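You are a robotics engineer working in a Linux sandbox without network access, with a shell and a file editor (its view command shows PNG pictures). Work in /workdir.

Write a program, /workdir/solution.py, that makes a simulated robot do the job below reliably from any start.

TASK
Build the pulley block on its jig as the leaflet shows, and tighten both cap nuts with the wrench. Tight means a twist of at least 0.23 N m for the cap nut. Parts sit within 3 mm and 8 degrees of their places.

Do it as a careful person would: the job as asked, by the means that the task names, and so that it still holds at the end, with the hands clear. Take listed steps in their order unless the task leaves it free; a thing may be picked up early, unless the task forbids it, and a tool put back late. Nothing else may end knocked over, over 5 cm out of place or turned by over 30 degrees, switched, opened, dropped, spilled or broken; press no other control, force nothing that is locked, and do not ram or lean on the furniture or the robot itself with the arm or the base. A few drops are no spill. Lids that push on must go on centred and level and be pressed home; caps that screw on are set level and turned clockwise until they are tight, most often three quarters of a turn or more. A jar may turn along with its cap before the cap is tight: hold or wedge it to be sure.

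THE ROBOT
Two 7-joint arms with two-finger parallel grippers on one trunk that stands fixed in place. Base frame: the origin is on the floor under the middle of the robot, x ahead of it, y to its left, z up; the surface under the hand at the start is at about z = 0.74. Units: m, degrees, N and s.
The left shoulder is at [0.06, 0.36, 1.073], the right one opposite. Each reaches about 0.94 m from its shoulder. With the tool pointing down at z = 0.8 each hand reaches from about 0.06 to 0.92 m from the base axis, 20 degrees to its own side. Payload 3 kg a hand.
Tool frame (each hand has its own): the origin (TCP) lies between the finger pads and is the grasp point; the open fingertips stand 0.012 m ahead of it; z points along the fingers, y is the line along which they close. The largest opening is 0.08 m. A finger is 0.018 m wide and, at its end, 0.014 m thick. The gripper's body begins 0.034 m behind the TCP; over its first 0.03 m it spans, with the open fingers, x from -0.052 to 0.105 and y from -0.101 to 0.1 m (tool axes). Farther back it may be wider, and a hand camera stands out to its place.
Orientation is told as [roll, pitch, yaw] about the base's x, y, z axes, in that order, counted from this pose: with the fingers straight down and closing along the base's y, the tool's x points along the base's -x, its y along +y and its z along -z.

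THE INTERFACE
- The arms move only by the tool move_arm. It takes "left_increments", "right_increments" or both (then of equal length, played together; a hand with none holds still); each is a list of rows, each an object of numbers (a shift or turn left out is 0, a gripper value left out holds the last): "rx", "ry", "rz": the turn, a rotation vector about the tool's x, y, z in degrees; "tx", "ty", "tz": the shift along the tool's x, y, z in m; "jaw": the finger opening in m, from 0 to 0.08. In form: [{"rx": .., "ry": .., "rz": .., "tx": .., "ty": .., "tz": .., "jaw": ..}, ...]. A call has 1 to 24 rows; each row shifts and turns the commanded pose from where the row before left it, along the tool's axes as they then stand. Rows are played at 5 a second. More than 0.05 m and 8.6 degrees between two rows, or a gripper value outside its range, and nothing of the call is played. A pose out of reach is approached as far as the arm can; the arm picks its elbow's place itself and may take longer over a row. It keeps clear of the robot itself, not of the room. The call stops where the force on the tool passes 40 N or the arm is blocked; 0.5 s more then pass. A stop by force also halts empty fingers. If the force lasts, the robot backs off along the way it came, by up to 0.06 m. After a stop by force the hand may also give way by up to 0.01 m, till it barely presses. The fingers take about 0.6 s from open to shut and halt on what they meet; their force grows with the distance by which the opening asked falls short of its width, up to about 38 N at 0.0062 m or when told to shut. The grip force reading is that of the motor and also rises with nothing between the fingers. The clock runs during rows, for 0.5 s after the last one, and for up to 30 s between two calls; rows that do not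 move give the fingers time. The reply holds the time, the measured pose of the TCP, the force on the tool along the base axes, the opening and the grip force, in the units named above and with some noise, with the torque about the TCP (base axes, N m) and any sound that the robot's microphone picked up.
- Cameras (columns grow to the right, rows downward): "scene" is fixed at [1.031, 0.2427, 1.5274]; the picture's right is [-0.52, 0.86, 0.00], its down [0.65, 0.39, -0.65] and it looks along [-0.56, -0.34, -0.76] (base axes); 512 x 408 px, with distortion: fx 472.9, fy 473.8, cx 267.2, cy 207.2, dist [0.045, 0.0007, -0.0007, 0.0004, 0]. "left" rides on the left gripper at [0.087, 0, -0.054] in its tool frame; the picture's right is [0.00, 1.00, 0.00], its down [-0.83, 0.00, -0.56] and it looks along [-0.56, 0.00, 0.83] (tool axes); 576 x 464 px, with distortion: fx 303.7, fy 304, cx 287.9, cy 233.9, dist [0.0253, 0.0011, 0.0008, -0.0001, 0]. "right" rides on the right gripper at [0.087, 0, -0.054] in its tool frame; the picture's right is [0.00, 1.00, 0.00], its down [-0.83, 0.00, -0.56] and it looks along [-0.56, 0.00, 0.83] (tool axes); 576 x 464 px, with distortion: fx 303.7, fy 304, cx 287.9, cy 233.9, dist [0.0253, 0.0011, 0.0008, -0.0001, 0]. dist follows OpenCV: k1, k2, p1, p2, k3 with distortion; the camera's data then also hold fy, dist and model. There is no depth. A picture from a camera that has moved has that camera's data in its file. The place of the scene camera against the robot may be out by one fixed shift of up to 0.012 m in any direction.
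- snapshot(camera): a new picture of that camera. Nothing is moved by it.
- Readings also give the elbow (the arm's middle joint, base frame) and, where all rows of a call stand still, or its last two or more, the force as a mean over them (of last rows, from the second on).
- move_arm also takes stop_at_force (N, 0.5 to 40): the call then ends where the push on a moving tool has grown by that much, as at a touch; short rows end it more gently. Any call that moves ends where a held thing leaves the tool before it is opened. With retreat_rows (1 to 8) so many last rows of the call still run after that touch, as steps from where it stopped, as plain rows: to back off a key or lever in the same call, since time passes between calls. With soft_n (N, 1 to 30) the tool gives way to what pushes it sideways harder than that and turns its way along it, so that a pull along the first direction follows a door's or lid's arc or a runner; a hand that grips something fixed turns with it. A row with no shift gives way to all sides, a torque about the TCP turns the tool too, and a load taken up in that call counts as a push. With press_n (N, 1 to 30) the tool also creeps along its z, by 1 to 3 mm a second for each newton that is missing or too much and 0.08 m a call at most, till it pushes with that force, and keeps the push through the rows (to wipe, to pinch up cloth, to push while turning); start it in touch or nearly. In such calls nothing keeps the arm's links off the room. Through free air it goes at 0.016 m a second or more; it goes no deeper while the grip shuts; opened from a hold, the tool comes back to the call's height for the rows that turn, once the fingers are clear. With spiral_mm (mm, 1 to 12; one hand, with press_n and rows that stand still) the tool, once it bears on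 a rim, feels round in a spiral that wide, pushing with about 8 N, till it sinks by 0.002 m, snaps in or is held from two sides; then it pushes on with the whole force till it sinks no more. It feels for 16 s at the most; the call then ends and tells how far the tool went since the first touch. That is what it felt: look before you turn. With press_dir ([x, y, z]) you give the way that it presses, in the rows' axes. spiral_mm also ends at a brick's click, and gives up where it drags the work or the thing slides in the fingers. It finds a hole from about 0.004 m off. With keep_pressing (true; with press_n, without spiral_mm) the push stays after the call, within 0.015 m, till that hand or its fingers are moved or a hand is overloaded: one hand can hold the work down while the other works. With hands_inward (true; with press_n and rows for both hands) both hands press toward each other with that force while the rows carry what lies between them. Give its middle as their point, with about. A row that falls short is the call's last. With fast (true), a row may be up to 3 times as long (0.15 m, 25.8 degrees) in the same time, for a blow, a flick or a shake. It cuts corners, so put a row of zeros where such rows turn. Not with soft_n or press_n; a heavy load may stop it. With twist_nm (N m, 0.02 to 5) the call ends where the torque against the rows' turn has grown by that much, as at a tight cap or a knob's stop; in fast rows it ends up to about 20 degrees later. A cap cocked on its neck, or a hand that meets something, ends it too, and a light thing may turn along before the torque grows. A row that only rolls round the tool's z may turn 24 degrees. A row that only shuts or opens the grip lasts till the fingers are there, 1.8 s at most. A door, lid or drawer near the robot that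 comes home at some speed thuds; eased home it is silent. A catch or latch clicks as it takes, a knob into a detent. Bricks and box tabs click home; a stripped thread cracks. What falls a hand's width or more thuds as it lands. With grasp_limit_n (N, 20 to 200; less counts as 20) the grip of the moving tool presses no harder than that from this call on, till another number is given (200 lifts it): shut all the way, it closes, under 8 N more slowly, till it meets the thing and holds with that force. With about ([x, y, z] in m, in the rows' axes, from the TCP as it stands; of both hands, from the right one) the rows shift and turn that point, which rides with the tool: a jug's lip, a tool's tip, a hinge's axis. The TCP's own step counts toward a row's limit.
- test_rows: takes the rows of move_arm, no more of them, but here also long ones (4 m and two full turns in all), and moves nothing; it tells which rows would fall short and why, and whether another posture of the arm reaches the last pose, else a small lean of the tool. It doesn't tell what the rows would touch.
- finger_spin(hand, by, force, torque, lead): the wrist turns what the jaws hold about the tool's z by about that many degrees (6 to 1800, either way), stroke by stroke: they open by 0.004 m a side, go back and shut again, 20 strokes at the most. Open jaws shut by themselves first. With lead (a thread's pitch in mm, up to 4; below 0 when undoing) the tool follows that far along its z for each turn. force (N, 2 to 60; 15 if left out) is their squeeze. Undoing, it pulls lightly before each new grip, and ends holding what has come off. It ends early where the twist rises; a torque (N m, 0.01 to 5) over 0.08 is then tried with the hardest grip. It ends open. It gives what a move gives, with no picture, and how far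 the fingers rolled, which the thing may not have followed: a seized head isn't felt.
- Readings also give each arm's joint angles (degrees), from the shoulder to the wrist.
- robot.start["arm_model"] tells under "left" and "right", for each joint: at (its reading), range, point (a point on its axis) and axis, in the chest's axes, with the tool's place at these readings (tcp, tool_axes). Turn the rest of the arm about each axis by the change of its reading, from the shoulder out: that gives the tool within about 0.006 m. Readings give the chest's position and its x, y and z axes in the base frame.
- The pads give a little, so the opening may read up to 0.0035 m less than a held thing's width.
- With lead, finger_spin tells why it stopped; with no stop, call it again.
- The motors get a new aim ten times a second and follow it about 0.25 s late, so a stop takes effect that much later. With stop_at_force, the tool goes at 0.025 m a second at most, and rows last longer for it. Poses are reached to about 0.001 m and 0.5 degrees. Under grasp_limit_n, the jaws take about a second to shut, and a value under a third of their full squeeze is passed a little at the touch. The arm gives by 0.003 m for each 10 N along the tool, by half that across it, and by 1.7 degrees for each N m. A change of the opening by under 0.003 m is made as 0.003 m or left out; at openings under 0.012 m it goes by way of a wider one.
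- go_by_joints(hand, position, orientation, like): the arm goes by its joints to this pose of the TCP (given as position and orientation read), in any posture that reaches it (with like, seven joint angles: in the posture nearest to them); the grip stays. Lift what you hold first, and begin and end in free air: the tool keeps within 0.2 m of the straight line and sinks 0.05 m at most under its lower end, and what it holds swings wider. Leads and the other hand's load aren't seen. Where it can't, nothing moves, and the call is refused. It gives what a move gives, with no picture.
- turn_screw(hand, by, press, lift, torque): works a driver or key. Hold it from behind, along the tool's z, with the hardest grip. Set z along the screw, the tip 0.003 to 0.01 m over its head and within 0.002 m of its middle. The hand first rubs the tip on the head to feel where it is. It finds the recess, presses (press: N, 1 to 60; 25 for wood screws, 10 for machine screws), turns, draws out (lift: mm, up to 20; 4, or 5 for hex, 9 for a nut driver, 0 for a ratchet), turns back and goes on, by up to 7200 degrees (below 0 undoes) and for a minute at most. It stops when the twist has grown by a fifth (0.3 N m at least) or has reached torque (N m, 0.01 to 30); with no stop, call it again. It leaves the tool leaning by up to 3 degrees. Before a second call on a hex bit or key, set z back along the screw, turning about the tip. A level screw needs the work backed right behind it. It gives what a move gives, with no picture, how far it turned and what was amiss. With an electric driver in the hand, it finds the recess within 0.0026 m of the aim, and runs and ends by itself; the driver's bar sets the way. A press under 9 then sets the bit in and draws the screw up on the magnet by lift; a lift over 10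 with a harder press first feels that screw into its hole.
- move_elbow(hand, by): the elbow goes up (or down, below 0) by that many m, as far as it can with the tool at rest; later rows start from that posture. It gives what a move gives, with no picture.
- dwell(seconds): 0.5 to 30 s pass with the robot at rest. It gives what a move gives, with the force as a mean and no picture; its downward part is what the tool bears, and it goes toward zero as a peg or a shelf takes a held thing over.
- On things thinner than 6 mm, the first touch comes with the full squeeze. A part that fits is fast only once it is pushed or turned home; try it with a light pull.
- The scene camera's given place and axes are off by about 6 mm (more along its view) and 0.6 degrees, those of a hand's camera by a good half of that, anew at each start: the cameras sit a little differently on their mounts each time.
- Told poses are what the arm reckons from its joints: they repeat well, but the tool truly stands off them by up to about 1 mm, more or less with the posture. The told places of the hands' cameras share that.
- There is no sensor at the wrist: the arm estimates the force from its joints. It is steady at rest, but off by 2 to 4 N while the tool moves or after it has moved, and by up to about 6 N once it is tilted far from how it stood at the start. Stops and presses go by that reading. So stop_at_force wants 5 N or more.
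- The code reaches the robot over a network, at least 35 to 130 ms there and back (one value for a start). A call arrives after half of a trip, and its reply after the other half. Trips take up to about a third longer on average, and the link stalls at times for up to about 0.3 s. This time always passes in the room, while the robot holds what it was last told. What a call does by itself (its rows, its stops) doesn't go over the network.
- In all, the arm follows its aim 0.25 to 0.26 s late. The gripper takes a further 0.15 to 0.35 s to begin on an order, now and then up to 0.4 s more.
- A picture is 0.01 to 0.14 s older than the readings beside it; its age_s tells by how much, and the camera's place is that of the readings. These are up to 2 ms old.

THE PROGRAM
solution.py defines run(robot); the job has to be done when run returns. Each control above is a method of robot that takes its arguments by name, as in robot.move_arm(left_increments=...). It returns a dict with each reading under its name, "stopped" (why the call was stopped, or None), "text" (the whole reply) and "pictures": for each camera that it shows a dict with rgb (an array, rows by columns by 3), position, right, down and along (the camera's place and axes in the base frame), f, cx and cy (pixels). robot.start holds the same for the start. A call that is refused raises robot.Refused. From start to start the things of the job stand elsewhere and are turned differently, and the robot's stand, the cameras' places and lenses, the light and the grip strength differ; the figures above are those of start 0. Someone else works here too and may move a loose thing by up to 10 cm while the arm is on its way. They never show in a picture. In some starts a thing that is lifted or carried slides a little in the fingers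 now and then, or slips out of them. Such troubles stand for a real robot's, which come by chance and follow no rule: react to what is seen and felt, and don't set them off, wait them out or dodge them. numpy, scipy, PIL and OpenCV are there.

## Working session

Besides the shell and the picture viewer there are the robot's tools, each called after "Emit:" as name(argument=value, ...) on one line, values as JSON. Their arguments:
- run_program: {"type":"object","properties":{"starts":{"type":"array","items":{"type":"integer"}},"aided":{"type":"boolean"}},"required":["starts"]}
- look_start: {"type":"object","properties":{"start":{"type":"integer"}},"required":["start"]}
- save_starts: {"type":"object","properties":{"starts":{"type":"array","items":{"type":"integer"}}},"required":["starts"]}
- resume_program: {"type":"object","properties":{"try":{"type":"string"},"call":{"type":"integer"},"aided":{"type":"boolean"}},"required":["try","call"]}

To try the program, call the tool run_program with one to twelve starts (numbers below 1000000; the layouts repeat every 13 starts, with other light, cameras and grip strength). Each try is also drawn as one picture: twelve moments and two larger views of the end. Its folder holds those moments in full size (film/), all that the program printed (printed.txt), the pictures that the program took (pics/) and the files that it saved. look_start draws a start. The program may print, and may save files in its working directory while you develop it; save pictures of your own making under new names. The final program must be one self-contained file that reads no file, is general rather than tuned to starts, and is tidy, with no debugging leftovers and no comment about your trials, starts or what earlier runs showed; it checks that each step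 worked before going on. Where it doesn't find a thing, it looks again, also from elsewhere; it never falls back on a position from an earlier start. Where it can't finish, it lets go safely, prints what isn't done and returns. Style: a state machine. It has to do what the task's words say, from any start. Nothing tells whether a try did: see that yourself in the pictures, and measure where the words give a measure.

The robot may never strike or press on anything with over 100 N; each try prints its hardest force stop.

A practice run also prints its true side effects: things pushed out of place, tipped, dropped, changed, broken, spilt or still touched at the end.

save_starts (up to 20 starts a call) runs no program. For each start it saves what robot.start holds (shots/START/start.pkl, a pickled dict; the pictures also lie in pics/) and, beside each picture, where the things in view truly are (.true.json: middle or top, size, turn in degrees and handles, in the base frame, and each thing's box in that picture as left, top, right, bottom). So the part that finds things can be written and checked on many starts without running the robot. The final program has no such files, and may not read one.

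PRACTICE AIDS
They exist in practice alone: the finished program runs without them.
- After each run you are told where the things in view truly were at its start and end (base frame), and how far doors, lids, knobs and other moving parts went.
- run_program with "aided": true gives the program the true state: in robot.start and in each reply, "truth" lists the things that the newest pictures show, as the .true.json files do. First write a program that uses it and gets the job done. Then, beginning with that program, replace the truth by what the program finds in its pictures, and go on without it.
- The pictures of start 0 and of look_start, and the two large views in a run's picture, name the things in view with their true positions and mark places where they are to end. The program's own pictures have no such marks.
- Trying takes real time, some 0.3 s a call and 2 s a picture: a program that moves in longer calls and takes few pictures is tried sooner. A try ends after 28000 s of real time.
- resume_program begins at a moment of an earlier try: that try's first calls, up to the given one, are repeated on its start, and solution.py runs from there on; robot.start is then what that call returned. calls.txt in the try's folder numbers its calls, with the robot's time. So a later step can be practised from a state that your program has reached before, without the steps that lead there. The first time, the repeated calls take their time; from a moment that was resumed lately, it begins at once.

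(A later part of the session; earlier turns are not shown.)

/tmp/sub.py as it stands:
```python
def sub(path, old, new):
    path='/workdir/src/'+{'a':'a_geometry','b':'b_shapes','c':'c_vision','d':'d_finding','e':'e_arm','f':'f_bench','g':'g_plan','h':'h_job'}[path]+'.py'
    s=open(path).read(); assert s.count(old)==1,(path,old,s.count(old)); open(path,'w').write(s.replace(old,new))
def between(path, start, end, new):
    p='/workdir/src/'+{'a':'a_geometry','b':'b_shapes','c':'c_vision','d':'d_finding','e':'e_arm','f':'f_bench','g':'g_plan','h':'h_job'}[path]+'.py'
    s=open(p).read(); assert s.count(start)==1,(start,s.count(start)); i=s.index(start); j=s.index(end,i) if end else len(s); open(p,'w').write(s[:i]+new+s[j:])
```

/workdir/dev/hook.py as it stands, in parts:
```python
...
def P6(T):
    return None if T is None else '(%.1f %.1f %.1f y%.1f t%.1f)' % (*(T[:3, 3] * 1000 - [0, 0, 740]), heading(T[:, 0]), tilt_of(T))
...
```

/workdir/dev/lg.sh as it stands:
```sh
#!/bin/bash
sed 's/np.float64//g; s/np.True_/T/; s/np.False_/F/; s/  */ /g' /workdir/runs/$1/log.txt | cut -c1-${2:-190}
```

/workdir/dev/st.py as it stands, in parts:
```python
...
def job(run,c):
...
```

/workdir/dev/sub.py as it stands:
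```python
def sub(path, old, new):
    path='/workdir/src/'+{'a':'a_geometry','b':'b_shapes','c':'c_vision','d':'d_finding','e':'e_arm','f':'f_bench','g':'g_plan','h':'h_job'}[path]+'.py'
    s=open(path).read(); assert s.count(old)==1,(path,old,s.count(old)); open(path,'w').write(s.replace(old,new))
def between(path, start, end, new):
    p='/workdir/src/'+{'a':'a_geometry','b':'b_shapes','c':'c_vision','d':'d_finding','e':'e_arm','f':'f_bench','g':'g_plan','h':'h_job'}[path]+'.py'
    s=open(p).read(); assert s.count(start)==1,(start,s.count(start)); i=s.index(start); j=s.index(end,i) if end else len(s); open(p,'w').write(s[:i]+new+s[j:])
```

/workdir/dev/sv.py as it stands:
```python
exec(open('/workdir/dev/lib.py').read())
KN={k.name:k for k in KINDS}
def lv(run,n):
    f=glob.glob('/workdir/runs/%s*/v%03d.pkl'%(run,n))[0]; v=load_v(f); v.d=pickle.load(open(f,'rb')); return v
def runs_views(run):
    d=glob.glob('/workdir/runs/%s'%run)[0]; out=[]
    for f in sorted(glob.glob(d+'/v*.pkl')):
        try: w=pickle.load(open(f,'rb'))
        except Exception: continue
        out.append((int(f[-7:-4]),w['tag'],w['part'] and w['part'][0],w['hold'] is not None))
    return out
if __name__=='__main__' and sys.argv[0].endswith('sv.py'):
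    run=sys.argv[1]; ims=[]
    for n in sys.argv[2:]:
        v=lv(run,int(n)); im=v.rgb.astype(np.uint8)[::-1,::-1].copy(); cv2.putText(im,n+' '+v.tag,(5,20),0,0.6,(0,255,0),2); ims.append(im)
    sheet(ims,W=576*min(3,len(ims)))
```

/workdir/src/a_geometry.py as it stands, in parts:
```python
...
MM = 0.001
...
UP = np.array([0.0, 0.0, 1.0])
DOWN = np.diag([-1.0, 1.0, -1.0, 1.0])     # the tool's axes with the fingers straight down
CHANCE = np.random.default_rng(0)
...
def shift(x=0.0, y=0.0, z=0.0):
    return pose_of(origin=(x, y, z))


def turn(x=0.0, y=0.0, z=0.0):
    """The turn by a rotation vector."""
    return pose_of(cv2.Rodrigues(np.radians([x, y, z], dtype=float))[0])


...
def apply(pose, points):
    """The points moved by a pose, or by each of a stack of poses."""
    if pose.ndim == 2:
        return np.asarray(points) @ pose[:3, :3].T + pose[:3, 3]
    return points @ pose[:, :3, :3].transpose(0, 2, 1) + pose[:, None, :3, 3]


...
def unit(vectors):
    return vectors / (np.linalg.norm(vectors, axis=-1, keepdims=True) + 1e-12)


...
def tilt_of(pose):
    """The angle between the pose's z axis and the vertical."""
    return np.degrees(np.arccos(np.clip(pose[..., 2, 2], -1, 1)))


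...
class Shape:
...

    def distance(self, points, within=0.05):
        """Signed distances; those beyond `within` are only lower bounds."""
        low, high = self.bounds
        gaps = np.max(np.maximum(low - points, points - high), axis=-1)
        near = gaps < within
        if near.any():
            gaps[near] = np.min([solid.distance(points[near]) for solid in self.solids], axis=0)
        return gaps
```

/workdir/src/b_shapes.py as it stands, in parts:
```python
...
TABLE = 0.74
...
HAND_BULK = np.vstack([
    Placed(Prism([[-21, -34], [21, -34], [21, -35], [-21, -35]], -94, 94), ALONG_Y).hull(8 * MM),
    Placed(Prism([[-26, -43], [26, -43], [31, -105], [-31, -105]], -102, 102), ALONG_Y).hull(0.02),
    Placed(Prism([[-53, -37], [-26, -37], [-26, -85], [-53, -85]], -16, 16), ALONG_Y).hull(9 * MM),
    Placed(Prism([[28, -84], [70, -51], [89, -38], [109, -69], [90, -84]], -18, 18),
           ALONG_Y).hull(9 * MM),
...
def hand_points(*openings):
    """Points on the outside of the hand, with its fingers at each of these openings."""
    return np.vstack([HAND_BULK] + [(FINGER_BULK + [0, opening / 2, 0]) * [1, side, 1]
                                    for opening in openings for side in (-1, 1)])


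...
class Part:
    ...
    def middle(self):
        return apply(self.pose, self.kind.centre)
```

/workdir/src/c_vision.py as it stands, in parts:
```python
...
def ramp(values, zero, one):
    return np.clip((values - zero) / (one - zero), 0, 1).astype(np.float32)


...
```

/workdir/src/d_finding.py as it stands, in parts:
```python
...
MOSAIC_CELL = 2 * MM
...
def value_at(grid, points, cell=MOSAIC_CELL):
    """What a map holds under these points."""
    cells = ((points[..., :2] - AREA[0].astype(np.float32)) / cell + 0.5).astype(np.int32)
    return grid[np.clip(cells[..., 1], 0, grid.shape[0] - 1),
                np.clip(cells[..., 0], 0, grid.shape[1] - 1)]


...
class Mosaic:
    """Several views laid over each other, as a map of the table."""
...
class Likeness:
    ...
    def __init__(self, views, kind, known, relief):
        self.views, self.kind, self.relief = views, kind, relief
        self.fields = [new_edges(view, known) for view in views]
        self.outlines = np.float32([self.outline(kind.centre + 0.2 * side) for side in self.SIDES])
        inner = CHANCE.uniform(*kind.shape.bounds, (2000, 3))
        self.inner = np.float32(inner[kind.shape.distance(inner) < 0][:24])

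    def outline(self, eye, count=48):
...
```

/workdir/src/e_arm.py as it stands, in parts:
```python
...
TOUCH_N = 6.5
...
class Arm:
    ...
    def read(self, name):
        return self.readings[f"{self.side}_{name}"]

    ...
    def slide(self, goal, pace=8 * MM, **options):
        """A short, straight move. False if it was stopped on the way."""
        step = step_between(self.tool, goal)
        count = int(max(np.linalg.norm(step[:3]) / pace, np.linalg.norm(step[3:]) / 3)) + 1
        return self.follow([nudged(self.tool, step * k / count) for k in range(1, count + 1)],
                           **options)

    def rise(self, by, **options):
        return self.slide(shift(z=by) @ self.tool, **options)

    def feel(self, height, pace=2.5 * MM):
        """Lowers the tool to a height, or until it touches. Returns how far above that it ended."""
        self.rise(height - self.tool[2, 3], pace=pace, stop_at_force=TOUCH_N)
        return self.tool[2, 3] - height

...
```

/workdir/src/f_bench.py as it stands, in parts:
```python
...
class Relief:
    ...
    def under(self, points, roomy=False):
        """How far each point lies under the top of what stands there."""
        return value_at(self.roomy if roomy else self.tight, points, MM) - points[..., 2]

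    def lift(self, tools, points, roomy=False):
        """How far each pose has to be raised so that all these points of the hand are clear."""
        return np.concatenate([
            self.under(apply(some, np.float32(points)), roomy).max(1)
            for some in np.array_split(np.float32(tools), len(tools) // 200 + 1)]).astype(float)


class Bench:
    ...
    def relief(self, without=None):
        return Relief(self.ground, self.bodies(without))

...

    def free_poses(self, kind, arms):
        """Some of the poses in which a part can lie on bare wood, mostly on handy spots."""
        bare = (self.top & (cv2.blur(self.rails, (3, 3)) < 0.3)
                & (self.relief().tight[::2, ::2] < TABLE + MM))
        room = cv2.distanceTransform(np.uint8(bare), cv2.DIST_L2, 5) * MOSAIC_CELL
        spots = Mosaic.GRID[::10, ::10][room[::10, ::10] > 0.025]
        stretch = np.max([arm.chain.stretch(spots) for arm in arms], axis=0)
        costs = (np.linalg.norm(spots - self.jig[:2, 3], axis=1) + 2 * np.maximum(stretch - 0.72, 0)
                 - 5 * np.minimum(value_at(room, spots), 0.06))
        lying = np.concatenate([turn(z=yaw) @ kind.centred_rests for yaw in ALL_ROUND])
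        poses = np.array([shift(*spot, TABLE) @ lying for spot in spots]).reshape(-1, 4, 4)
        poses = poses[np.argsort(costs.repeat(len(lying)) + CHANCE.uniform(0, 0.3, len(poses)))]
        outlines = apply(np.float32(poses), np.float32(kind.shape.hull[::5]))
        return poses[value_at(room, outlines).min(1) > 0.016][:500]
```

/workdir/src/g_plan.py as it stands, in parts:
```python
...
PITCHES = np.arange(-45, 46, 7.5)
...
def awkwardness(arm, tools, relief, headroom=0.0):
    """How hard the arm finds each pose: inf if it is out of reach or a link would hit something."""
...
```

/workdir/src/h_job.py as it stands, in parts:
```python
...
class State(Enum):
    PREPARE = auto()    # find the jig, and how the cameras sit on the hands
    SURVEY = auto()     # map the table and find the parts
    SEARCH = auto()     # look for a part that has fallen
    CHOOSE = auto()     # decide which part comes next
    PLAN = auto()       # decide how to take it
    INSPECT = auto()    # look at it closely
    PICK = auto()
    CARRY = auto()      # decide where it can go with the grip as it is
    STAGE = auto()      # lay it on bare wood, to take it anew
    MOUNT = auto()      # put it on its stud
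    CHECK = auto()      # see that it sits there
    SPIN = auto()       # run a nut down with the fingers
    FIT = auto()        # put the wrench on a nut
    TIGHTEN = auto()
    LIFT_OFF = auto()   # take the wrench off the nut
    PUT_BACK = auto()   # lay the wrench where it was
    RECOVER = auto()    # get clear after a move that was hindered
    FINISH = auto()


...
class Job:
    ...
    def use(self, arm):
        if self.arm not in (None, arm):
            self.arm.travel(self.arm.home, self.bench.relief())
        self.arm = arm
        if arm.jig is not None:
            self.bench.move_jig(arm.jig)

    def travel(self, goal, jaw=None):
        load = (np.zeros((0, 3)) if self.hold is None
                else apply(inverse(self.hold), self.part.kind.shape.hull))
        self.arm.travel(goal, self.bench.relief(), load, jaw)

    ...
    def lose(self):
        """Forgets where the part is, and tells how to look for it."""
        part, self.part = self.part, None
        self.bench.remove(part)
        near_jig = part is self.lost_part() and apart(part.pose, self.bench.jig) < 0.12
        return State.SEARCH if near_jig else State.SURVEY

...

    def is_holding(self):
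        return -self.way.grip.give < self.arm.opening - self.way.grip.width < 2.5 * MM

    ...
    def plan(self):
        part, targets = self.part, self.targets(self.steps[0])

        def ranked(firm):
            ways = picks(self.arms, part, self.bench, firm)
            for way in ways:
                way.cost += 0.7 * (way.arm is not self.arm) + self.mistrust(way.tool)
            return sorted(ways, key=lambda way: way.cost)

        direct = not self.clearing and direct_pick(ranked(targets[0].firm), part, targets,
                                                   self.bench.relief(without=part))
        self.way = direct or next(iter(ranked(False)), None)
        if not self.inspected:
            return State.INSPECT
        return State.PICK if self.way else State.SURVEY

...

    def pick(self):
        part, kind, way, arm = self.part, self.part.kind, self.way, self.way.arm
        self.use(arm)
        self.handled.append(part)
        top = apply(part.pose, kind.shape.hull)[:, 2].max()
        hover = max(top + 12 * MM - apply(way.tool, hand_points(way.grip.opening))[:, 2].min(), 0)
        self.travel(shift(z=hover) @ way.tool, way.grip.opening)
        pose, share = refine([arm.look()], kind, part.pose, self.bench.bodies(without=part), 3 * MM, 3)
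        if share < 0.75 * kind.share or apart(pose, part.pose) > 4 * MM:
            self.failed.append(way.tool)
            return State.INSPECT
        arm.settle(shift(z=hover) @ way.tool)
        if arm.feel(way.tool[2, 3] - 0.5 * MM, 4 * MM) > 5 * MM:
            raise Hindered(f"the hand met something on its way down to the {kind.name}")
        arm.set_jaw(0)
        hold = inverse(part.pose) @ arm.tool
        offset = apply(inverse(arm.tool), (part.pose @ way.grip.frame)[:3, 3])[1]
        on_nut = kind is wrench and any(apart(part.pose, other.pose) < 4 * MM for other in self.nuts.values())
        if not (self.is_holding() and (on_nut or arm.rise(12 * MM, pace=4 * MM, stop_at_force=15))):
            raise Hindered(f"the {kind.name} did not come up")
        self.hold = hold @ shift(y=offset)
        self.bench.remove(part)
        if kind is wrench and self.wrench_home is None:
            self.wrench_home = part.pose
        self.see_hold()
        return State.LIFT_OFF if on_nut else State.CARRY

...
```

Emit:
run_program(starts=[16,21,23,14], aided=true)

```text
start 16: the program ran to its end; ended at 1643 s after 596 calls; force stops 0; side effects: none; picture: runs/029_start16/film.png
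truly, at the start (base frame, m): long axle sleeve middle [0.722, 0.214, 0.758], turned 71.0 degrees; nylon sheave middle [0.592, 0.15, 0.748], turned -110.0 degrees; short collar middle [0.586, -0.047, 0.746], turned -149.0 degrees; nylon sheave middle [0.831, 0.2, 0.748], turned 38.0 degrees; short collar middle [0.566, 0.224, 0.746], turned -124.0 degrees; divider disc middle [0.416, 0.146, 0.748], turned 180.0 degrees; cheek plate middle [0.263, 0.148, 0.749], turned -179.0 degrees; lifting hook middle [0.429, 0.053, 0.747], turned 0.0 degrees; cap nut middle [0.753, 0.027, 0.748], turned 13.0 degrees; cap nut middle [0.848, -0.003, 0.748], turned 90.0 degrees; leaflet middle [0.429, -0.204, 0.873], turned -174.0 degrees; wrench middle [0.335, -0.04, 0.755], turned -180.0 degrees
truly, at the end (base frame, m): long axle sleeve middle [0.626, 0.02, 0.782], turned -69.0 degrees; nylon sheave middle [0.626, 0.02, 0.772], turned 32.0 degrees; short collar middle [0.554, 0.02, 0.77], turned 64.0 degrees; nylon sheave middle [0.627, 0.02, 0.792], turned 24.0 degrees; short collar middle [0.554, 0.02, 0.796], turned 69.0 degrees; divider disc middle [0.626, 0.019, 0.782], turned -75.0 degrees; cheek plate middle [0.552, 0.075, 0.754], turned 0.0 degrees; lifting hook middle [0.516, 0.024, 0.781], turned 178.0 degrees; cap nut middle [0.753, 0.027, 0.748], turned 13.0 degrees; cap nut middle [0.848, -0.003, 0.748], turned 90.0 degrees
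the first sheave on the sleeve: stopped in row 12 (left hand): the held thing left the tool; the commanded pose is now the measured one
the first collar on its stud: stopped in row 10 (left hand): the held thing left the tool; the commanded pose is now the measured one
the cheek plate on both studs: stopped in row 24 (right hand): the held thing left the tool; the commanded pose is now the measured one
Not done: the cheek plate on both studs
Not done: a cap nut over the sheaves
Not done: a cap nut over the hook
Not done: tightening the nut over the hook
Not done: tightening the nut over the sheaves
Not done: the wrench back in its place

start 21: the program ran to its end; ended at 1777 s after 590 calls; force stops 0; side effects: none; picture: runs/029_start21/film.png
truly, at the start (base frame, m): long axle sleeve middle [0.695, -0.076, 0.758], turned -53.0 degrees; nylon sheave middle [0.871, -0.13, 0.748], turned -174.0 degrees; short collar middle [0.559, -0.054, 0.746], turned 104.0 degrees; nylon sheave middle [0.708, -0.005, 0.748], turned -96.0 degrees; short collar middle [0.797, -0.033, 0.746], turned -149.0 degrees; divider disc middle [0.399, -0.078, 0.741], turned -178.0 degrees; cheek plate middle [0.34, 0.035, 0.752], turned 180.0 degrees; lifting hook middle [0.486, -0.086, 0.747], turned 91.0 degrees; cap nut middle [0.622, -0.064, 0.748], turned 51.0 degrees; cap nut middle [0.781, 0.034, 0.748], turned -81.0 degrees; leaflet middle [0.512, -0.333, 0.873], turned 178.0 degrees; wrench middle [0.385, -0.19, 0.755], turned -180.0 degrees; ignition lead boot middle [0.565, -0.563, 0.747], turned 180.0 degrees
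truly, at the end (base frame, m): nylon sheave middle [0.676, -0.13, 0.792], turned 85.0 degrees; short collar middle [0.604, -0.13, 0.77], turned -80.0 degrees; nylon sheave middle [0.676, -0.13, 0.772], turned -111.0 degrees; divider disc middle [0.676, -0.13, 0.782], turned 17.0 degrees; cheek plate middle [0.64, -0.131, 0.803], turned 0.0 degrees; lifting hook middle [0.566, -0.127, 0.782], turned -180.0 degrees; cap nut middle [0.676, -0.13, 0.815], turned -65.0 degrees; cap nut middle [0.604, -0.13, 0.815], turned 80.0 degrees; leaflet middle [0.512, -0.333, 0.873], turned 178.0 degrees
The pulley block is built and both nuts are tight.

start 23: the program ran to its end; ended at 3108 s after 1019 calls; force stops 0; side effects: none; picture: runs/029_start23/film.png
truly, at the start (base frame, m): long axle sleeve middle [0.747, 0.075, 0.758], turned 33.0 degrees; nylon sheave middle [0.747, 0.152, 0.748], turned 14.0 degrees; short collar middle [0.815, 0.099, 0.746], turned 77.0 degrees; nylon sheave middle [0.592, 0.091, 0.748], turned 97.0 degrees; short collar middle [0.678, 0.095, 0.746], turned -84.0 degrees; divider disc middle [0.573, 0.218, 0.749], turned 175.0 degrees; cheek plate middle [0.429, 0.184, 0.752], turned 178.0 degrees; lifting hook middle [0.469, 0.046, 0.747], turned 2.0 degrees; cap nut middle [0.854, 0.217, 0.748], turned 3.0 degrees; cap nut middle [0.899, 0.109, 0.748], turned -85.0 degrees; leaflet middle [0.618, -0.213, 0.873], turned -169.0 degrees; wrench middle [0.485, -0.04, 0.755], turned -180.0 degrees
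truly, at the end (base frame, m): nylon sheave middle [0.776, 0.02, 0.772], turned 59.0 degrees; nylon sheave middle [0.775, 0.02, 0.792], turned -178.0 degrees; short collar middle [0.704, 0.02, 0.77], turned 140.0 degrees; divider disc middle [0.775, 0.02, 0.782], turned 88.0 degrees; cheek plate middle [0.74, 0.02, 0.803], turned 0.0 degrees; lifting hook middle [0.666, 0.022, 0.782], turned -179.0 degrees; cap nut middle [0.704, 0.02, 0.815], turned 83.0 degrees; cap nut middle [0.776, 0.02, 0.815], turned 62.0 degrees
the disc on the sleeve: stopped in row 5 (left hand): the held thing left the tool; the commanded pose is now the measured one
the second collar on its stud: stopped in row 11 (left hand): the held thing left the tool; the commanded pose is now the measured one
tightening the nut over the hook: the hand met something on its way down to the wrench
tightening the nut over the sheaves: stopped in row 3 (left hand): the held thing left the tool; the commanded pose is now the measured one
tightening the nut over the sheaves: stopped in row 12 (left hand): the held thing left the tool; the commanded pose is now the measured one
The pulley block is built and both nuts are tight.

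start 14: the program ran to its end; ended at 1777 s after 578 calls; force stops 0; side effects: none; picture: runs/029_start14/film.png
truly, at the start (base frame, m): long axle sleeve middle [0.875, -0.053, 0.758], turned -159.0 degrees; nylon sheave middle [0.749, 0.01, 0.748], turned -25.0 degrees; short collar middle [0.545, -0.227, 0.746], turned 81.0 degrees; nylon sheave middle [0.627, -0.055, 0.748], turned 159.0 degrees; short collar middle [0.675, -0.233, 0.746], turned -40.0 degrees; divider disc middle [0.502, 0.0, 0.748], turned 175.0 degrees; cheek plate middle [0.34, 0.035, 0.752], turned 180.0 degrees; lifting hook middle [0.414, -0.098, 0.747], turned -162.0 degrees; cap nut middle [0.547, 0.092, 0.748], turned -121.0 degrees; cap nut middle [0.572, 0.044, 0.748], turned -176.0 degrees; leaflet middle [0.506, -0.37, 0.873], turned -177.0 degrees; wrench middle [0.385, -0.19, 0.755], turned -180.0 degrees
truly, at the end (base frame, m): nylon sheave middle [0.676, -0.13, 0.792], turned 107.0 degrees; short collar middle [0.604, -0.13, 0.77], turned -99.0 degrees; nylon sheave middle [0.676, -0.13, 0.772], turned -21.0 degrees; divider disc middle [0.676, -0.131, 0.782], turned -124.0 degrees; cheek plate middle [0.64, -0.131, 0.803], turned 0.0 degrees; lifting hook middle [0.566, -0.128, 0.782], turned -178.0 degrees; cap nut middle [0.604, -0.13, 0.815], turned 75.0 degrees; cap nut middle [0.676, -0.13, 0.815], turned -60.0 degrees; leaflet middle [0.506, -0.37, 0.873], turned -177.0 degrees
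the sleeve on its stud: stopped in row 18 (right hand): the held thing left the tool; the commanded pose is now the measured one
the second sheave on the sleeve: stopped in row 13 (right hand): the held thing left the tool; the commanded pose is now the measured one
The pulley block is built and both nuts are tight.
```

```bash
cd /workdir; bash dev/lg.sh 029_start16 | sed -n '/INSPECT cheek/,$p' | cut -c1-210
```

```text
INSPECT cheek plate call 371 t865 v108
 seen v110 [('(263.3 148.1 6.7 y1.4 t12.6)', 'true[0, 0, 0] y-179.0 t13')]
 plan ('right', '(263.3 147.7 13.7 y1.6 t180.0)', (3.9), T) 
PICK cheek plate call 381 t889 v111
 refine v111 [-0.28 -0.02 -0.05] [ 0.23 0.27 -0.03] sh 0.92 true[0, 0, 0] y-179.0 t13
 feel short 0.85 (263.3 146.8 14.0 y1.2 t179.7) [1.4 0.3 1.2]
 hand v112 [-0.02 -0.49 0.16] mid [-0.58 -0. 0.57] sh 0.88 w 56.8 true[0, 0, 0] y-179.0 t13
MOUNT cheek plate call 391 t905 v113
 ! 392 move_arm [] stopped in row 24 (right hand): the held thing left the tool
 EXC Hindered('stopped in row 24 (right hand): the held thing left the tool; the commanded pose is now the measured one') 
RECOVER cheek plate call 392 t912 v113
SEARCH call 394 t916 v113
 fallen v116 ('(551.5 73.9 11.8 y-179.8 t25.1)', 'true[0, 0, 0] y0.0 t155')
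INSPECT cheek plate call 402 t932 v117
 fallen v119 ('(551.5 74.2 11.6 y-179.8 t25.1)', 'true[0, 0, 1] y0.0 t155')
 plan None 
SURVEY cheek plate call 409 t959 v120
 loose [('late', 552, 75), ('ench', 334, -40), (' nut', 753, 27), (' nut', 864, -19)]
 cpu 39.95 MB 769
INSPECT cheek plate call 426 t999 v128
 fallen v130 ('(551.5 74.1 11.8 y-179.9 t25.1)', 'true[1, 0, 0] y0.0 t155')
 plan None 
SURVEY cheek plate call 432 t1042 v131
 loose [('late', 551, 75), ('ench', 339, -40), (' nut', 753, 27), (' nut', 866, 19)]
 cpu 34.74 MB 769
INSPECT cheek plate call 448 t1078 v139
 fallen v141 ('(551.5 74.1 11.8 y-179.9 t25.1)', 'true[0, 0, 0] y0.0 t155')
 plan None 
SURVEY cheek plate call 454 t1122 v142
 loose [('late', 552, 75), ('ench', 335, -40), (' nut', 753, 27), (' nut', 849, -3)]
 cpu 34.81 MB 769
INSPECT cheek plate call 473 t1172 v150
 fallen v152 ('(552.0 73.9 11.9 y-179.9 t25.4)', 'true[0, 0, 0] y0.0 t155')
 plan None 
SURVEY cheek plate call 479 t1216 v153
 loose [('late', 552, 75), ('ench', 335, -40), (' nut', 752, 28), (' nut', 868, -24)]
 cpu 40.39 MB 769
INSPECT cheek plate call 496 t1257 v161
 fallen v163 ('(551.8 74.1 12.1 y-179.9 t25.6)', 'true[0, 0, 0] y0.0 t155')
 plan None 
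SURVEY cheek plate call 503 t1301 v164
 loose [('late', 552, 75), ('ench', 335, -39), (' nut', 754, 27), (' nut', 866, 27)]
 cpu 46.04 MB 769
INSPECT cheek plate call 519 t1339 v172
 fallen v174 ('(551.9 74.0 11.7 y-179.9 t25.2)', 'true[0, 0, 1] y0.0 t155')
 plan None 
SURVEY cheek plate call 525 t1382 v175
 loose [('late', 552, 75), ('ench', 335, -39), (' nut', 754, 27), (' nut', 849, -8)]
 cpu 34.66 MB 769
INSPECT cheek plate call 542 t1421 v183
 fallen v185 ('(551.9 74.0 12.0 y-179.9 t25.8)', 'true[0, 0, 0] y0.0 t155')
 plan None 
SURVEY cheek plate call 548 t1465 v186
 loose [('late', 552, 75), ('ench', 334, -40), (' nut', 754, 27), (' nut', 849, -3)]
 cpu 33.62 MB 769
INSPECT cheek plate call 565 t1504 v194
 fallen v196 ('(551.9 73.9 11.9 y-179.9 t25.4)', 'true[0, 0, 0] y0.0 t155')
 plan None 
SURVEY cheek plate call 571 t1547 v197
 loose [('late', 552, 75), ('ench', 335, -39), (' nut', 754, 27), (' nut', 849, -3)]
 cpu 40.28 MB 769
INSPECT cheek plate call 587 t1583 v205
 fallen v207 ('(551.8 74.1 11.9 y0.1 t25.4)', 'true[0, 0, 0] y0.0 t155')
 plan None 
FINISH cheek plate call 594 t1628 v208
```

```bash
cd /workdir && python dev/sv.py 029_start16 117 118 119; bash dev/lg.sh 029_start23 | sed -n '/INSPECT wrench/,$p' | cut -c1-170
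```

```text
INSPECT wrench call 560 t1775 v173
 seen v175 [('(578.5 -39.9 15.0 y179.0 t1.0)', 'true[0, -1, 0] y-180.0 t2')]
 plan ('left', '(519.8 -38.9 19.8 y-1.0 t165.0)', (6.6), T) 
PICK wrench call 567 t1796 v176
 refine v176 [ 0.5 -0.26 -0.27] [-0.82 -0.23 0.36] sh 0.62 true[0, 0, 0] y-180.0 t2
 ! 574 move_arm ['stop_at_force'] stopped in row 8 (left hand): touch
 feel short 6.82 (520.3 -39.2 26.1 y-1.2 t165.0) [0.4 0. 0.5]
 EXC Hindered('the hand met something on its way down to the wrench') 
RECOVER wrench call 574 t1819 v177
SURVEY call 576 t1823 v177
 loose [('ench', 484, -40)]
INSPECT wrench call 593 t1855 v185
 seen v187 [('(578.2 -40.0 15.0 y179.1 t1.2)', 'true[1, -1, 0] y-180.0 t2')]
 plan ('left', '(506.2 -38.9 19.8 y-0.9 t180.0)', (7.7), T) 
PICK wrench call 599 t1884 v188
 refine v188 [ 0.77 -0.18 0.16] [-0.91 -0.12 0.3 ] sh 0.53 true[0, 0, 0] y-180.0 t2
 feel short -0.17 (506.5 -39.0 19.1 y-1.0 t179.7) [1.2 0.5 1.2]
 hand v189 [ 0.63 -0.29 -0.2 ] mid [ 0.72 0.32 -0.51] sh 0.64 w 16.7 true[0, 0, -1] y-180.0 t2
FIT wrench call 609 t1912 v190
 hand v190 [ 0.02 -0.01 0.16] mid [-0.04 -0.21 -0.02] sh 0.58 w 16.7 true[0, -1, 0] y-162.0 t0
 through v190 [ 0.05 0.13 -0.03 0. 0. 0.98] (704.2 20.1 64.5 y-162.1 t0.0) true[0, 0, 0] y108.0 t0
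 pivot v191 [-0.25 0.21 0.18] mid [-0.01 -0.06 0.07] sh 0.6 w 16.7 true[0, -1, -1] y-161.0 t0
 ring 9.05 (704.8 20.3 81.5 y-162.2 t0.1) [-1.3 0.6 -0.5] [ 0.05 -0.21 -0.02] true[0, 0, 2] y108.0 t0
 pivot v192 [-0.27 0.14 0.05] mid [0. 0.07 0.02] sh 0.6 w 16.7 true[0, 0, 0] y-162.0 t0
 ring 0.64 (704.3 20.0 73.1 y-162.3 t0.5) [ 4.1 -0.3 0.3] [ 0.22 -0.03 0.04] true[0, 0, 2] y108.0 t0
TIGHTEN wrench call 619 t1936 v193
 pivot v193 [ 0.88 -0.06 -0.93] mid [ 0.11 0.53 -0.02] sh 0.62 w 16.7 true[0, -1, -1] y170.0 t0
 ring 0.76 (704.6 20.0 73.3 y169.5 t0.4) [ 4.3 -7.1 -4.7] [ 0.28 -0.3 0.5 ] true[0, 0, 2] y83.0 t0
LIFT_OFF wrench call 631 t1952 v194
 pivot v194 [-0.33 -0.19 0.6 ] mid [ 0.07 -0.19 -0.07] sh 0.63 w 16.7 true[0, 0, -1] y172.0 t0
 ring 7.54 (704.1 19.9 80.0 y171.5 t0.1) [ 1.1 -0.2 -0.2] [ 0.12 -0.03 0.03] true[0, 0, 2] y83.0 t0
LIFT_OFF wrench call 633 t1957 v195
 pivot v195 [-0.15 -0. 0.16] mid [ 0.01 -0.08 -0. ] sh 0.63 w 16.7 true[-1, 0, -1] y172.0 t0
 ring 12.99 (704.5 20.1 85.5 y171.5 t0.2) [ 0.9 0.5 -0.8] [-0.08 -0.07 -0.05] true[0, 0, 2] y83.0 t0
LIFT_OFF wrench call 635 t1963 v196
 pivot v196 [0.07 0.1 0.09] mid [ 0.01 -0.1 0.04] sh 0.6 w 16.7 true[0, -1, -1] y172.0 t0
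 ring 19.62 (704.0 19.9 92.1 y171.3 t0.4) [ 0.6 2.1 -1.7] [-0.06 -0.02 -0.02] true[0, 0, 2] y83.0 t0
 hand v197 [-0.09 -0.04 0.04] mid [ 0.01 -0.08 -0.11] sh 0.62 w 16.7 true[0, -1, -1] y172.0 t0
STAGE wrench call 639 t1970 v198
 hand v198 [-0.52 -0.38 0.03] mid [-0.03 -0.08 -0.58] sh 0.55 w 16.7 true[0, 0, -2] y15.0 t1
 ! 646 move_arm ['stop_at_force'] stopped in row 7 (left hand): touch
 feel short 5.66 (500.2 54.1 12.8 y-164.8 t178.7) [1.2 2.3 0.3]
INSPECT wrench call 648 t2002 v199
 seen v201 [('(430.1 35.9 6.2 y16.1 t0.8)', 'true[-1, -1, -1] y16.0 t1')]
 plan ('left', '(499.3 55.9 12.1 y-163.9 t180.0)', (5.7), T) 
PICK wrench call 654 t2016 v202
 refine v202 [-0.78 -0.31 -0.1 ] [-0.8 -0.08 -0.03] sh 0.62 true[0, -1, -1] y16.0 t1
 feel short 0.6 (499.7 55.4 12.2 y-163.5 t179.9) [0.8 1.7 1.5]
 hand v203 [ 0.94 -0.11 -0.46] mid [0.89 0.99 0.32] sh 0.53 w 16.7 true[0, -1, -1] y17.0 t1
FIT wrench call 665 t2045 v204
 ! 666 move_arm [] stopped in row 3 (left hand): the held thing left the tool
 EXC Hindered('stopped in row 3 (left hand): the held thing left the tool; the commanded pose is now the measured one') 
RECOVER wrench call 666 t2047 v204
SURVEY call 668 t2051 v204
 loose [('ench', 520, 63)]
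INSPECT wrench call 684 t2080 v212
 seen v214 [('(430.4 35.3 6.1 y16.9 t0.9)', 'true[-1, -1, -1] y17.0 t1')]
 plan ('left', '(499.3 56.2 12.0 y-163.1 t180.0)', (6.5), T) 
PICK wrench call 690 t2108 v215
 refine v215 [-0.88 -0.47 -0.16] [-0.93 -0.13 -0.03] sh 0.62 true[0, 0, -1] y17.0 t1
 ! 698 move_arm ['stop_at_force'] stopped in row 9 (left hand): touch
 feel short 1.1 (499.1 56.4 12.6 y-163.1 t179.6) [-0.6 2.5 0.5]
 hand v216 [ 1.33 -0.09 -0.11] mid [0.8 0.89 0.03] sh 0.54 w 16.7 true[0, 0, -1] y17.0 t1
FIT wrench call 701 t2138 v217
 hand v217 [-0.21 4. 0.11] mid [-0.83 -0.57 2.76] sh 0.62 w 16.7 true[0, -1, -1] y71.0 t4
FIT wrench call 703 t2144 v218
 hand v218 [-0.06 -0. 0.01] mid [-0.01 -0.02 -0.01] sh 0.63 w 16.7 true[0, 1, -1] y72.0 t0
 through v218 [0.34 0.24 0.01 0. 0. 0.37] (775.9 20.0 64.5 y-168.7 t0.0) true[0, 0, 0] y101.0 t0
 pivot v219 [ 0.33 0.55 -0.02] mid [0.03 0.02 0.22] sh 0.63 w 16.7 true[0, 0, -2] y72.0 t1
 ring 9.44 (775.6 19.8 81.9 y71.2 t0.6) [ 1.2 1.6 -0.6] [-0.14 0.09 0.1 ] true[0, 0, 2] y102.0 t0
 pivot v220 [0.05 0.07 0.12] mid [-0. -0.11 0.01] sh 0.63 w 16.7 true[0, 0, -2] y72.0 t0
 ring 0.47 (775.9 20.1 73.0 y70.9 t0.3) [-0.8 0.5 0.1] [-0.18 0.01 0. ] true[0, 0, 2] y101.0 t0
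TIGHTEN wrench call 711 t2164 v221
LIFT_OFF wrench call 716 t2171 v221
 pivot v221 [-0.19 0.13 0.16] mid [ 0.03 -0.09 0.06] sh 0.62 w 16.7 true[0, 0, -1] y62.0 t1
 ring 7.49 (775.7 20.1 80.0 y61.2 t0.4) [-3.2 0.2 0.1] [ 0.03 -0.04 -0.14] true[0, 0, 2] y92.0 t0
LIFT_OFF wrench call 718 t2176 v222
 pivot v222 [ 0.03 0.12 -0.03] mid [0.02 0.02 0.03] sh 0.61 w 16.7 true[-1, 0, -1] y62.0 t1
 ring 13.58 (776.2 20.0 86.1 y61.3 t0.2) [-0.7 1. -1.5] [-0.04 -0.09 0.01] true[0, 0, 2] y92.0 t0
LIFT_OFF wrench call 720 t2181 v223
 pivot v223 [-0.14 0.72 -0.05] mid [0.02 0.04 0.24] sh 0.6 w 16.7 true[0, 0, -1] y62.0 t1
 ring 20.99 (776.3 20.0 93.5 y61.4 t0.9) [-0.8 1.5 0.6] [-0.06 -0.19 -0.01] true[0, 0, 2] y92.0 t0
 hand v224 [-0.06 0.01 -0.02] mid [ 0.01 0.03 -0.05] sh 0.62 w 16.7 true[0, 0, -2] y62.0 t1
STAGE wrench call 724 t2189 v225
 hand v225 [-0.36 0.14 -0.12] mid [-0.01 0.15 0.24] sh 0.59 w 16.7 true[0, 0, -1] y-14.0 t0
 feel short 1.56 (737.3 165.2 13.8 y165.2 t174.2) [0.4 2. 2.6]
INSPECT wrench call 732 t2230 v226
 seen v228 [('(669.2 183.2 5.5 y-14.2 t0.6)', 'true[0, -1, -1] y-14.0 t1')]
 plan ('left', '(726.1 168.8 13.9 y165.8 t165.0)', (8.1), T) 
PICK wrench call 738 t2245 v229
 refine v229 [-0.78 0.44 0.18] [ 0.46 0.35 -0.28] sh 0.64 true[1, -1, 0] y-14.0 t1
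 feel short 0.68 (726.0 169.4 14.1 y165.8 t165.0) [1.4 3.3 3.5]
 hand v230 [-0.63 -0.02 0.07] mid [0.22 0.22 0. ] sh 0.65 w 16.7 true[0, 0, -1] y-13.0 t1
FIT wrench call 749 t2272 v231
 ! 750 move_arm [] stopped in row 12 (left hand): the held thing left the tool
 EXC Hindered('stopped in row 12 (left hand): the held thing left the tool; the commanded pose is now the measured one') 
RECOVER wrench call 750 t2277 v231
SEARCH call 752 t2281 v231
 fallen v234 ('(709.6 94.8 5.7 y24.1 t2.3)', 'true[0, -1, 0] y24.0 t1')
INSPECT wrench call 760 t2297 v235
 fallen v237 None
SURVEY call 767 t2326 v238
 loose []
SEARCH call 783 t2370 v246
 fallen v249 ('(709.9 95.4 6.3 y24.0 t3.8)', 'true[0, -1, -1] y24.0 t1')
INSPECT wrench call 791 t2405 v250
 fallen v252 None
SURVEY call 798 t2441 v253
 loose []
SEARCH call 815 t2483 v261
 fallen v264 ('(709.6 94.6 5.8 y24.1 t0.5)', 'true[0, 0, -1] y24.0 t1')
INSPECT wrench call 823 t2521 v265
 fallen v267 None
SURVEY call 830 t2551 v268
 loose []
SEARCH call 846 t2592 v276
 fallen v279 ('(709.6 94.6 5.6 y24.2 t0.5)', 'true[0, 0, -1] y24.0 t1')
INSPECT wrench call 854 t2630 v280
 fallen v282 None
SURVEY call 861 t2661 v283
 loose []
SEARCH call 877 t2703 v291
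 fallen v294 None
SURVEY call 886 t2738 v295
 loose []
SURVEY call 903 t2781 v303
 loose [('ench', 795, 134)]
INSPECT wrench call 919 t2823 v311
 seen v313 [('(709.4 94.7 5.3 y24.2 t0.2)', 'true[0, -1, -1] y24.0 t1')]
 plan ('left', '(811.5 140.6 12.0 y-155.8 t180.0)', (1.5), False) 
PICK wrench call 925 t2853 v314
 refine v314 [-0.26 -0.91 2.05] [-0.13 0.79 0.02] sh 0.62 true[1, 0, -2] y24.0 t1
 feel short 0.8 (811.9 140.7 12.3 y-155.7 t179.8) [0.4 2.2 3.1]
 hand v315 [ 0.67 -0.13 0.55] mid [-0.12 0.35 0.26] sh 0.58 w 17.9 true[0, 0, -1] y25.0 t1
STAGE wrench call 932 t2878 v316
 hand v316 [ 0.07 0.12 -1.29] mid [-1.56 0.73 1.04] sh 0.63 w 17.9 true[-2, 0, 0] y1.0 t1
 feel short 0.54 (737.6 218.3 12.5 y179.3 t179.5) [2.7 1.5 1.3]
 cpu 25.35 MB 1632
INSPECT wrench call 938 t2919 v317
 seen v319 [('(625.1 220.2 5.7 y-0.2 t0.4)', 'true[-1, 0, -1] y0.0 t1')]
 plan ('left', '(683.8 220.0 13.9 y179.8 t165.0)', (8.0), T) 
PICK wrench call 944 t2933 v320
 refine v320 [-0.92 -0.07 -0.12] [-0.29 -0.06 0.06] sh 0.64 true[0, 0, -1] y0.0 t1
 ! 952 move_arm ['stop_at_force'] stopped in row 8 (left hand): touch
 feel short 0.88 (683.1 220.2 14.3 y179.9 t165.1) [0.3 2.3 2.6]
 hand v321 [ 0.14 -0.01 0.11] mid [ 0.87 -0.09 -0.05] sh 0.65 w 16.7 true[0, 1, -1] y1.0 t1
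FIT wrench call 955 t2961 v322
 hand v322 [-0. -0.1 -0.14] mid [-0.08 0.18 -0.14] sh 0.65 w 16.7 true[0, 0, -1] y61.0 t0
 through v322 [ 0.48 0.35 -0.03 0. 0. 2.79] (775.7 19.9 64.5 y-177.7 t0.0) true[0, 0, 0] y92.0 t0
 pivot v323 [-0.02 4.52 -0.22] mid [0.95 0.3 2.92] sh 0.59 w 16.3 true[-1, 0, -1] y63.0 t5
 ring 12.88 (776.1 20.0 85.4 y62.0 t4.6) [-1.6 1.6 0.5] [-0.14 0.02 0.02] true[0, 0, 2] y92.0 t0
LIFT_OFF wrench call 963 t2978 v324
 pivot v324 [0.06 0.25 0.22] mid [ 0.06 -0.22 0.27] sh 0.67 w 16.3 true[0, 1, -1] y63.0 t1
 ring 19.11 (776.1 20.2 91.6 y61.9 t0.5) [0.3 1.8 0.4] [-0.13 0.01 0.01] true[0, 0, 2] y92.0 t0
 hand v325 [-0.03 0.03 0.05] mid [-0.03 -0.07 0.1 ] sh 0.63 w 16.3 true[0, 1, -2] y63.0 t1
FIT wrench call 967 t2986 v326
 hand v326 [ 0.04 -0.02 0. ] mid [-0.01 -0.03 -0.04] sh 0.65 w 16.3 true[0, 0, -1] y3.0 t0
 through v326 [ 0.35 -0.27 0.03 0. 0. 0.09] (775.9 20.5 64.5 y-177.7 t0.0) true[0, -1, 0] y92.0 t0
 pivot v327 [ 0.04 0.63 -0.05] mid [ 0.15 -0. 0.41] sh 0.66 w 16.3 true[1, 0, -1] y3.0 t1
 ring 9.79 (775.5 20.4 82.3 y2.4 t1.1) [0.3 1.6 0.5] [0.01 0.04 0.13] true[0, 0, 2] y93.0 t0
 pivot v328 [ 0.01 0.03 -0.02] mid [ 0. -0.01 -0.05] sh 0.65 w 16.3 true[1, 0, -1] y3.0 t0
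 ring 0.45 (775.6 20.4 73.0 y2.4 t0.4) [-0.8 -0.7 1.3] [0.05 0.22 0.26] true[0, 0, 2] y93.0 t0
TIGHTEN wrench call 975 t3006 v329
 pivot v329 [-0.57 -2.18 -3.37] mid [-0.6 2.81 -1.25] sh 0.32 w 17.5 true[0, 0, -2] y-30.0 t0
 ring -2.12 (777.2 21.5 70.4 y-31.7 t2.7) [1.3 8.2 0.8] [-0.1 0.3 0.8] true[0, 0, 2] y62.0 t0
LIFT_OFF wrench call 990 t3027 v330
 pivot v330 [ 0.92 -0.74 1.56] mid [ 0.35 -1.35 -0.52] sh 0.66 w 16.7 true[0, 0, 0] y-30.0 t0
 ring 0.41 (775.7 20.6 72.9 y-30.5 t0.7) [-2.5 4.2 -4.4] [-0.02 0.1 0.28] true[0, 0, 2] y62.0 t0
LIFT_OFF wrench call 992 t3032 v331
 pivot v331 [-0.01 -0.61 0.1 ] mid [ 0.26 -0.05 -0.34] sh 0.67 w 16.7 true[0, 0, -1] y-30.0 t0
 ring 7.87 (775.5 20.5 80.4 y-30.5 t0.4) [-3.6 4.7 -1.6] [0.05 0.07 0.18] true[0, 0, 2] y62.0 t0
LIFT_OFF wrench call 994 t3038 v332
 pivot v332 [ 0.38 -0.98 -0.3 ] mid [ 0.14 0.14 -0.55] sh 0.66 w 16.7 true[0, 0, 0] y-30.0 t1
 ring 12.37 (775.7 20.7 84.9 y-30.6 t1.4) [-0.8 3. -3.6] [-0.1 -0.07 0.2 ] true[0, 0, 2] y62.0 t0
LIFT_OFF wrench call 996 t3043 v333
 pivot v333 [1.55 4.25 0.67] mid [ 1.06 -0.67 2.64] sh 0.55 w 16.3 true[0, -1, -2] y-32.0 t5
 ring 23.02 (776.5 21.1 95.5 y-32.0 t4.6) [ 0.7 2.2 -2.3] [-0.04 0. -0.04] true[0, 0, 2] y62.0 t0
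 hand v334 [-0.55 0.07 0.33] mid [-0.26 -0.08 0.57] sh 0.6 w 16.3 true[0, 0, -1] y-32.0 t5
PUT_BACK wrench call 1000 t3051 v335
 hand v335 [0.01 0.08 0.26] mid [-0. -0.4 0.14] sh 0.6 w 16.3 true[0, -1, -1] y180.0 t1
 ! 1008 move_arm ['stop_at_force'] stopped in row 8 (left hand): touch
 feel short 3.24 (519.1 -39.1 27.0 y-1.4 t159.7) [ 0.7 1.2 -0.9]
INSPECT wrench call 1010 t3073 v336
 seen v338 [('(576.8 -39.8 14.9 y179.0 t0.9)', 'true[0, -1, 0] y180.0 t2')]
FINISH wrench call 1017 t3090 v339
```

View /tmp/b.png

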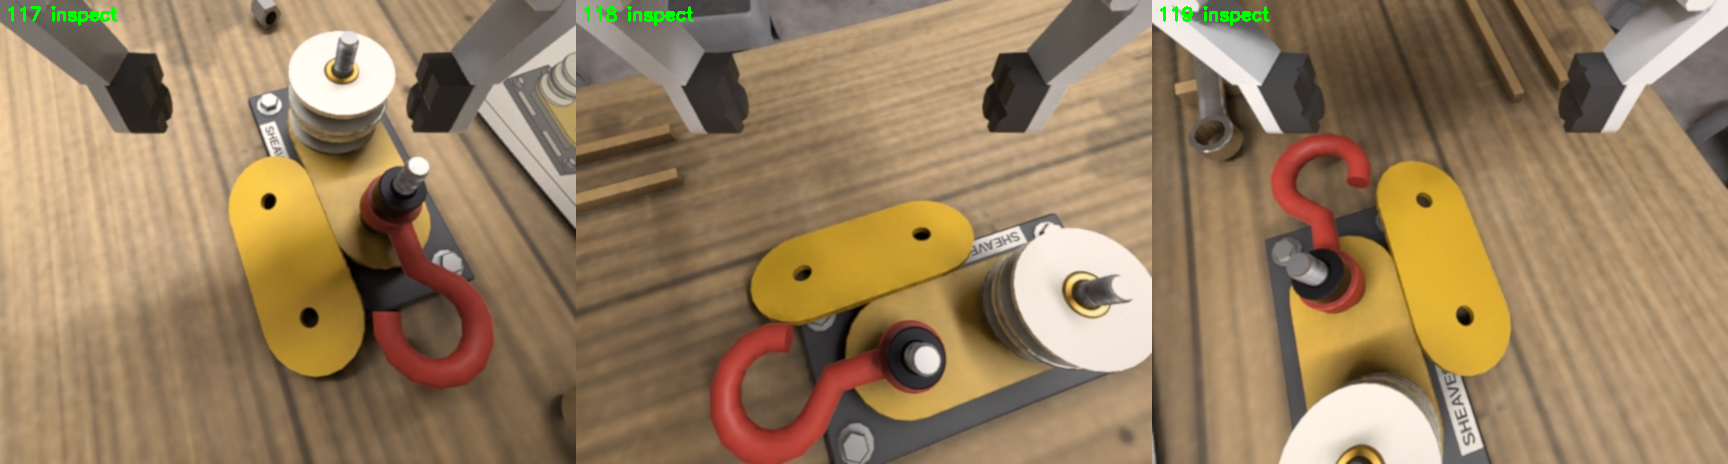

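```bash
cd /workdir && cat > /tmp/e4.py <<'E'
exec(open('/workdir/dev/sub.py').read())
open('/workdir/src/g_plan.py','a').write('''

def ways_out(part, bench):
    """Level shifts that lead a part out into the open, each with its cost, the best first."""
    others, room = bench.relief(without=part), bench.room(without=part)
    hull = apply(part.pose, part.kind.shape.hull)
    ways = []
    for yaw, far in itertools.product(ALL_ROUND, (0.04, 0.07, 0.1)):
        way = far * turn(z=yaw)[:3, 0]
        caught = np.mean(others.under(hull + np.linspace(0, way, 20)[:, None]) > 2 * MM, axis=1)
        if value_at(bench.top, part.middle + way + 0.04 * unit(way)):
            cramped = np.mean(ramp(value_at(room, hull + way), 0.035, 0))
            ways.append((way, 60 * np.maximum(np.diff(caught), 0).sum() + 6 * cramped + 10 * far))
    return sorted(ways, key=lambda entry: entry[1] + CHANCE.uniform(0, 1))


def best_drag(arms, part, bench):
    """How to draw a part along under the shut fingers: the arm, its tool's pose and the shift."""
    others, points = bench.relief(without=part), hand_points(0.0)
    spots = apply(part.pose, part.kind.shape.filling(16))
    stances = np.array([turn(z=yaw) @ DOWN @ turn(y=pitch) @ shift(9 * MM * np.sign(pitch), 0, -12 * MM)
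                        for yaw in ALL_ROUND for pitch in PITCHES[::2]])
    tools = np.concatenate([shift(*spot) @ stances for spot in spots])
    levers = (spots - part.middle).repeat(len(stances), 0)
    best, least = None, np.inf
    for way, cost in ways_out(part, bench)[:6]:
        end = way - (part.middle[2] - TABLE - 5 * MM) * UP
        lifts = np.max([others.lift(shift(*end * share) @ tools, HAND_BULK, roomy=True)
                        for share in np.linspace(0, 1, 6)] + [others.lift(tools, points)], axis=0)
        costs = (cost + (np.linalg.norm(levers, axis=1) - levers @ unit(way) / 2) / 0.015
                 + (180 - tilt_of(tools)) / 20 + np.maximum(lifts, 0) / MM)
        some = np.argsort(costs)[:min(np.sum(lifts < 4 * MM), 150)]
        for arm in arms if len(some) else ():
            total = costs[some] + sum(awkwardness(arm, shift(*by) @ tools[some], others, 0.05)
                                      for by in (0 * way, way)) / 2
            if total.min() < least:
                best, least = (arm, tools[some[total.argmin()]], way), total.min()
    return best
''')
sub('a','''    def distance(self, points, within=0.05):''','''    def filling(self, count):
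        """Some points inside it."""
        points = CHANCE.uniform(*self.bounds, (100 * count, 3))
        return points[self.distance(points) < 0][:count]

    def distance(self, points, within=0.05):''')
sub('d','''        inner = CHANCE.uniform(*kind.shape.bounds, (2000, 3))
        self.inner = np.float32(inner[kind.shape.distance(inner) < 0][:24])
''','''        self.inner = np.float32(kind.shape.filling(24))
''')
between('f','''    def free_poses(self''',None,'''    def room(self, without=None):
        """A map of how far the bare wood extends around each spot."""
        bare = (self.top & (cv2.blur(self.rails, (3, 3)) < 0.3)
                & (self.relief(without).tight[::2, ::2] < TABLE + MM))
        return cv2.distanceTransform(np.uint8(bare), cv2.DIST_L2, 5) * MOSAIC_CELL

    def free_poses(self, kind, arms):
        """Some of the poses in which a part can lie on bare wood, mostly on handy spots."""
        room = self.room()
        spots = Mosaic.GRID[::10, ::10][room[::10, ::10] > 0.025]
        stretch = np.max([arm.chain.stretch(spots) for arm in arms], axis=0)
        costs = (np.linalg.norm(spots - self.jig[:2, 3], axis=1) + 2 * np.maximum(stretch - 0.72, 0)
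                 - 5 * np.minimum(value_at(room, spots), 0.06))
        lying = np.concatenate([turn(z=yaw) @ kind.centred_rests for yaw in ALL_ROUND])
        outlines = apply(lying, kind.shape.hull[::5])[..., :2]
        fits = np.ravel([value_at(room, outlines + spot).min(1) > 0.016 for spot in spots])
        poses = np.array([shift(*spot, TABLE) @ lying for spot in spots]).reshape(-1, 4, 4)
        order = np.argsort(costs.repeat(len(lying)) + CHANCE.uniform(0, 0.3, len(poses)))
        return poses[order[fits[order] > 0][:500]]
''')
sub('h','''    PICK = auto()
''','''    DRAG = auto()       # draw it out of a place where it cannot be gripped
    PICK = auto()
''')
sub('h','return State.PICK if self.way else State.SURVEY','return State.PICK if self.way else State.DRAG')
sub('h','''    def pick(self):''','''    def drag(self):
        part = self.part
        plan = best_drag(self.arms, part, self.bench)
        if plan is None:
            return self.lose()
        arm, tool, way = plan
        self.use(arm)
        self.handled.append(part)
        self.travel(shift(z=self.hover(tool, 0.0)) @ tool, 0.0)
        arm.feel(tool[2, 3] - 3 * MM)
        part.pose = shift(*way) @ part.pose
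        arm.slide(shift(*way) @ arm.tool, 5 * MM, press_n=TOUCH_N, press_dir=list(-arm.tool[2, :3]))
        arm.rise(30 * MM)
        return self.lose()

    def pick(self):''')
sub('h','''        top = apply(part.pose, kind.shape.hull)[:, 2].max()
        hover = max(top + 12 * MM - apply(way.tool, hand_points(way.grip.opening))[:, 2].min(), 0)
''','''        hover = self.hover(way.tool, way.grip.opening)
''')
sub('h','''    def is_holding(self):''','''    def hover(self, tool, opening):
        """How far above this pose the hand is well clear of the part."""
        top = apply(self.part.pose, self.part.kind.shape.hull)[:, 2].max()
        return max(top + 12 * MM - apply(tool, hand_points(opening))[:, 2].min(), 0)

    def is_holding(self):''')
E
python /tmp/e4.py
cat > /tmp/t8.py <<'E'
exec(open('/workdir/dev/st.py').read())
j=job('029_start16',402); part=[p for p in j.bench.loose if p.kind is plate][0]
t=time.time()
for w,c in ways_out(part,j.bench)[:6]: print(w,c)
for k in range(3):
    a,tool,way=best_drag(j.arms,part,j.bench); print(a.side,P6(tool),way,time.time()-t, apply(tool,hand_points(0.))[:,2].min())
T=DOWN @ turn(y=30) @ shift(9 * MM, 0, -12 * MM); print(apply(T,hand_points(0.)[len(HAND_BULK):])[:,2].min())
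E
python /tmp/t8.py
```

```text
[0.035  0.0606 0.    ] 0.7239749196916819
[-0.0104  0.0386  0.    ] 1.104051911830902
[0.0495 0.0495 0.    ] 0.7458553060889245
[0.0866 0.05   0.    ] 1.029223795980215
[0.05   0.0866 0.    ] 1.1632111817598343
[0.0104 0.0386 0.    ] 1.0774203777313232
left (559.1 98.5 13.1 y90.0 t180.0) [0.035  0.0606 0.    ] 4.215004205703735 0.7411290071282437
right (549.9 68.6 26.3 y-60.0 t165.0) [0.035  0.0606 0.    ] 8.532272577285767 0.752412764822614
left (558.9 92.9 17.8 y90.0 t180.0) [0.035  0.0606 0.    ] 13.144779443740845 0.7457714254501188
0.0
```

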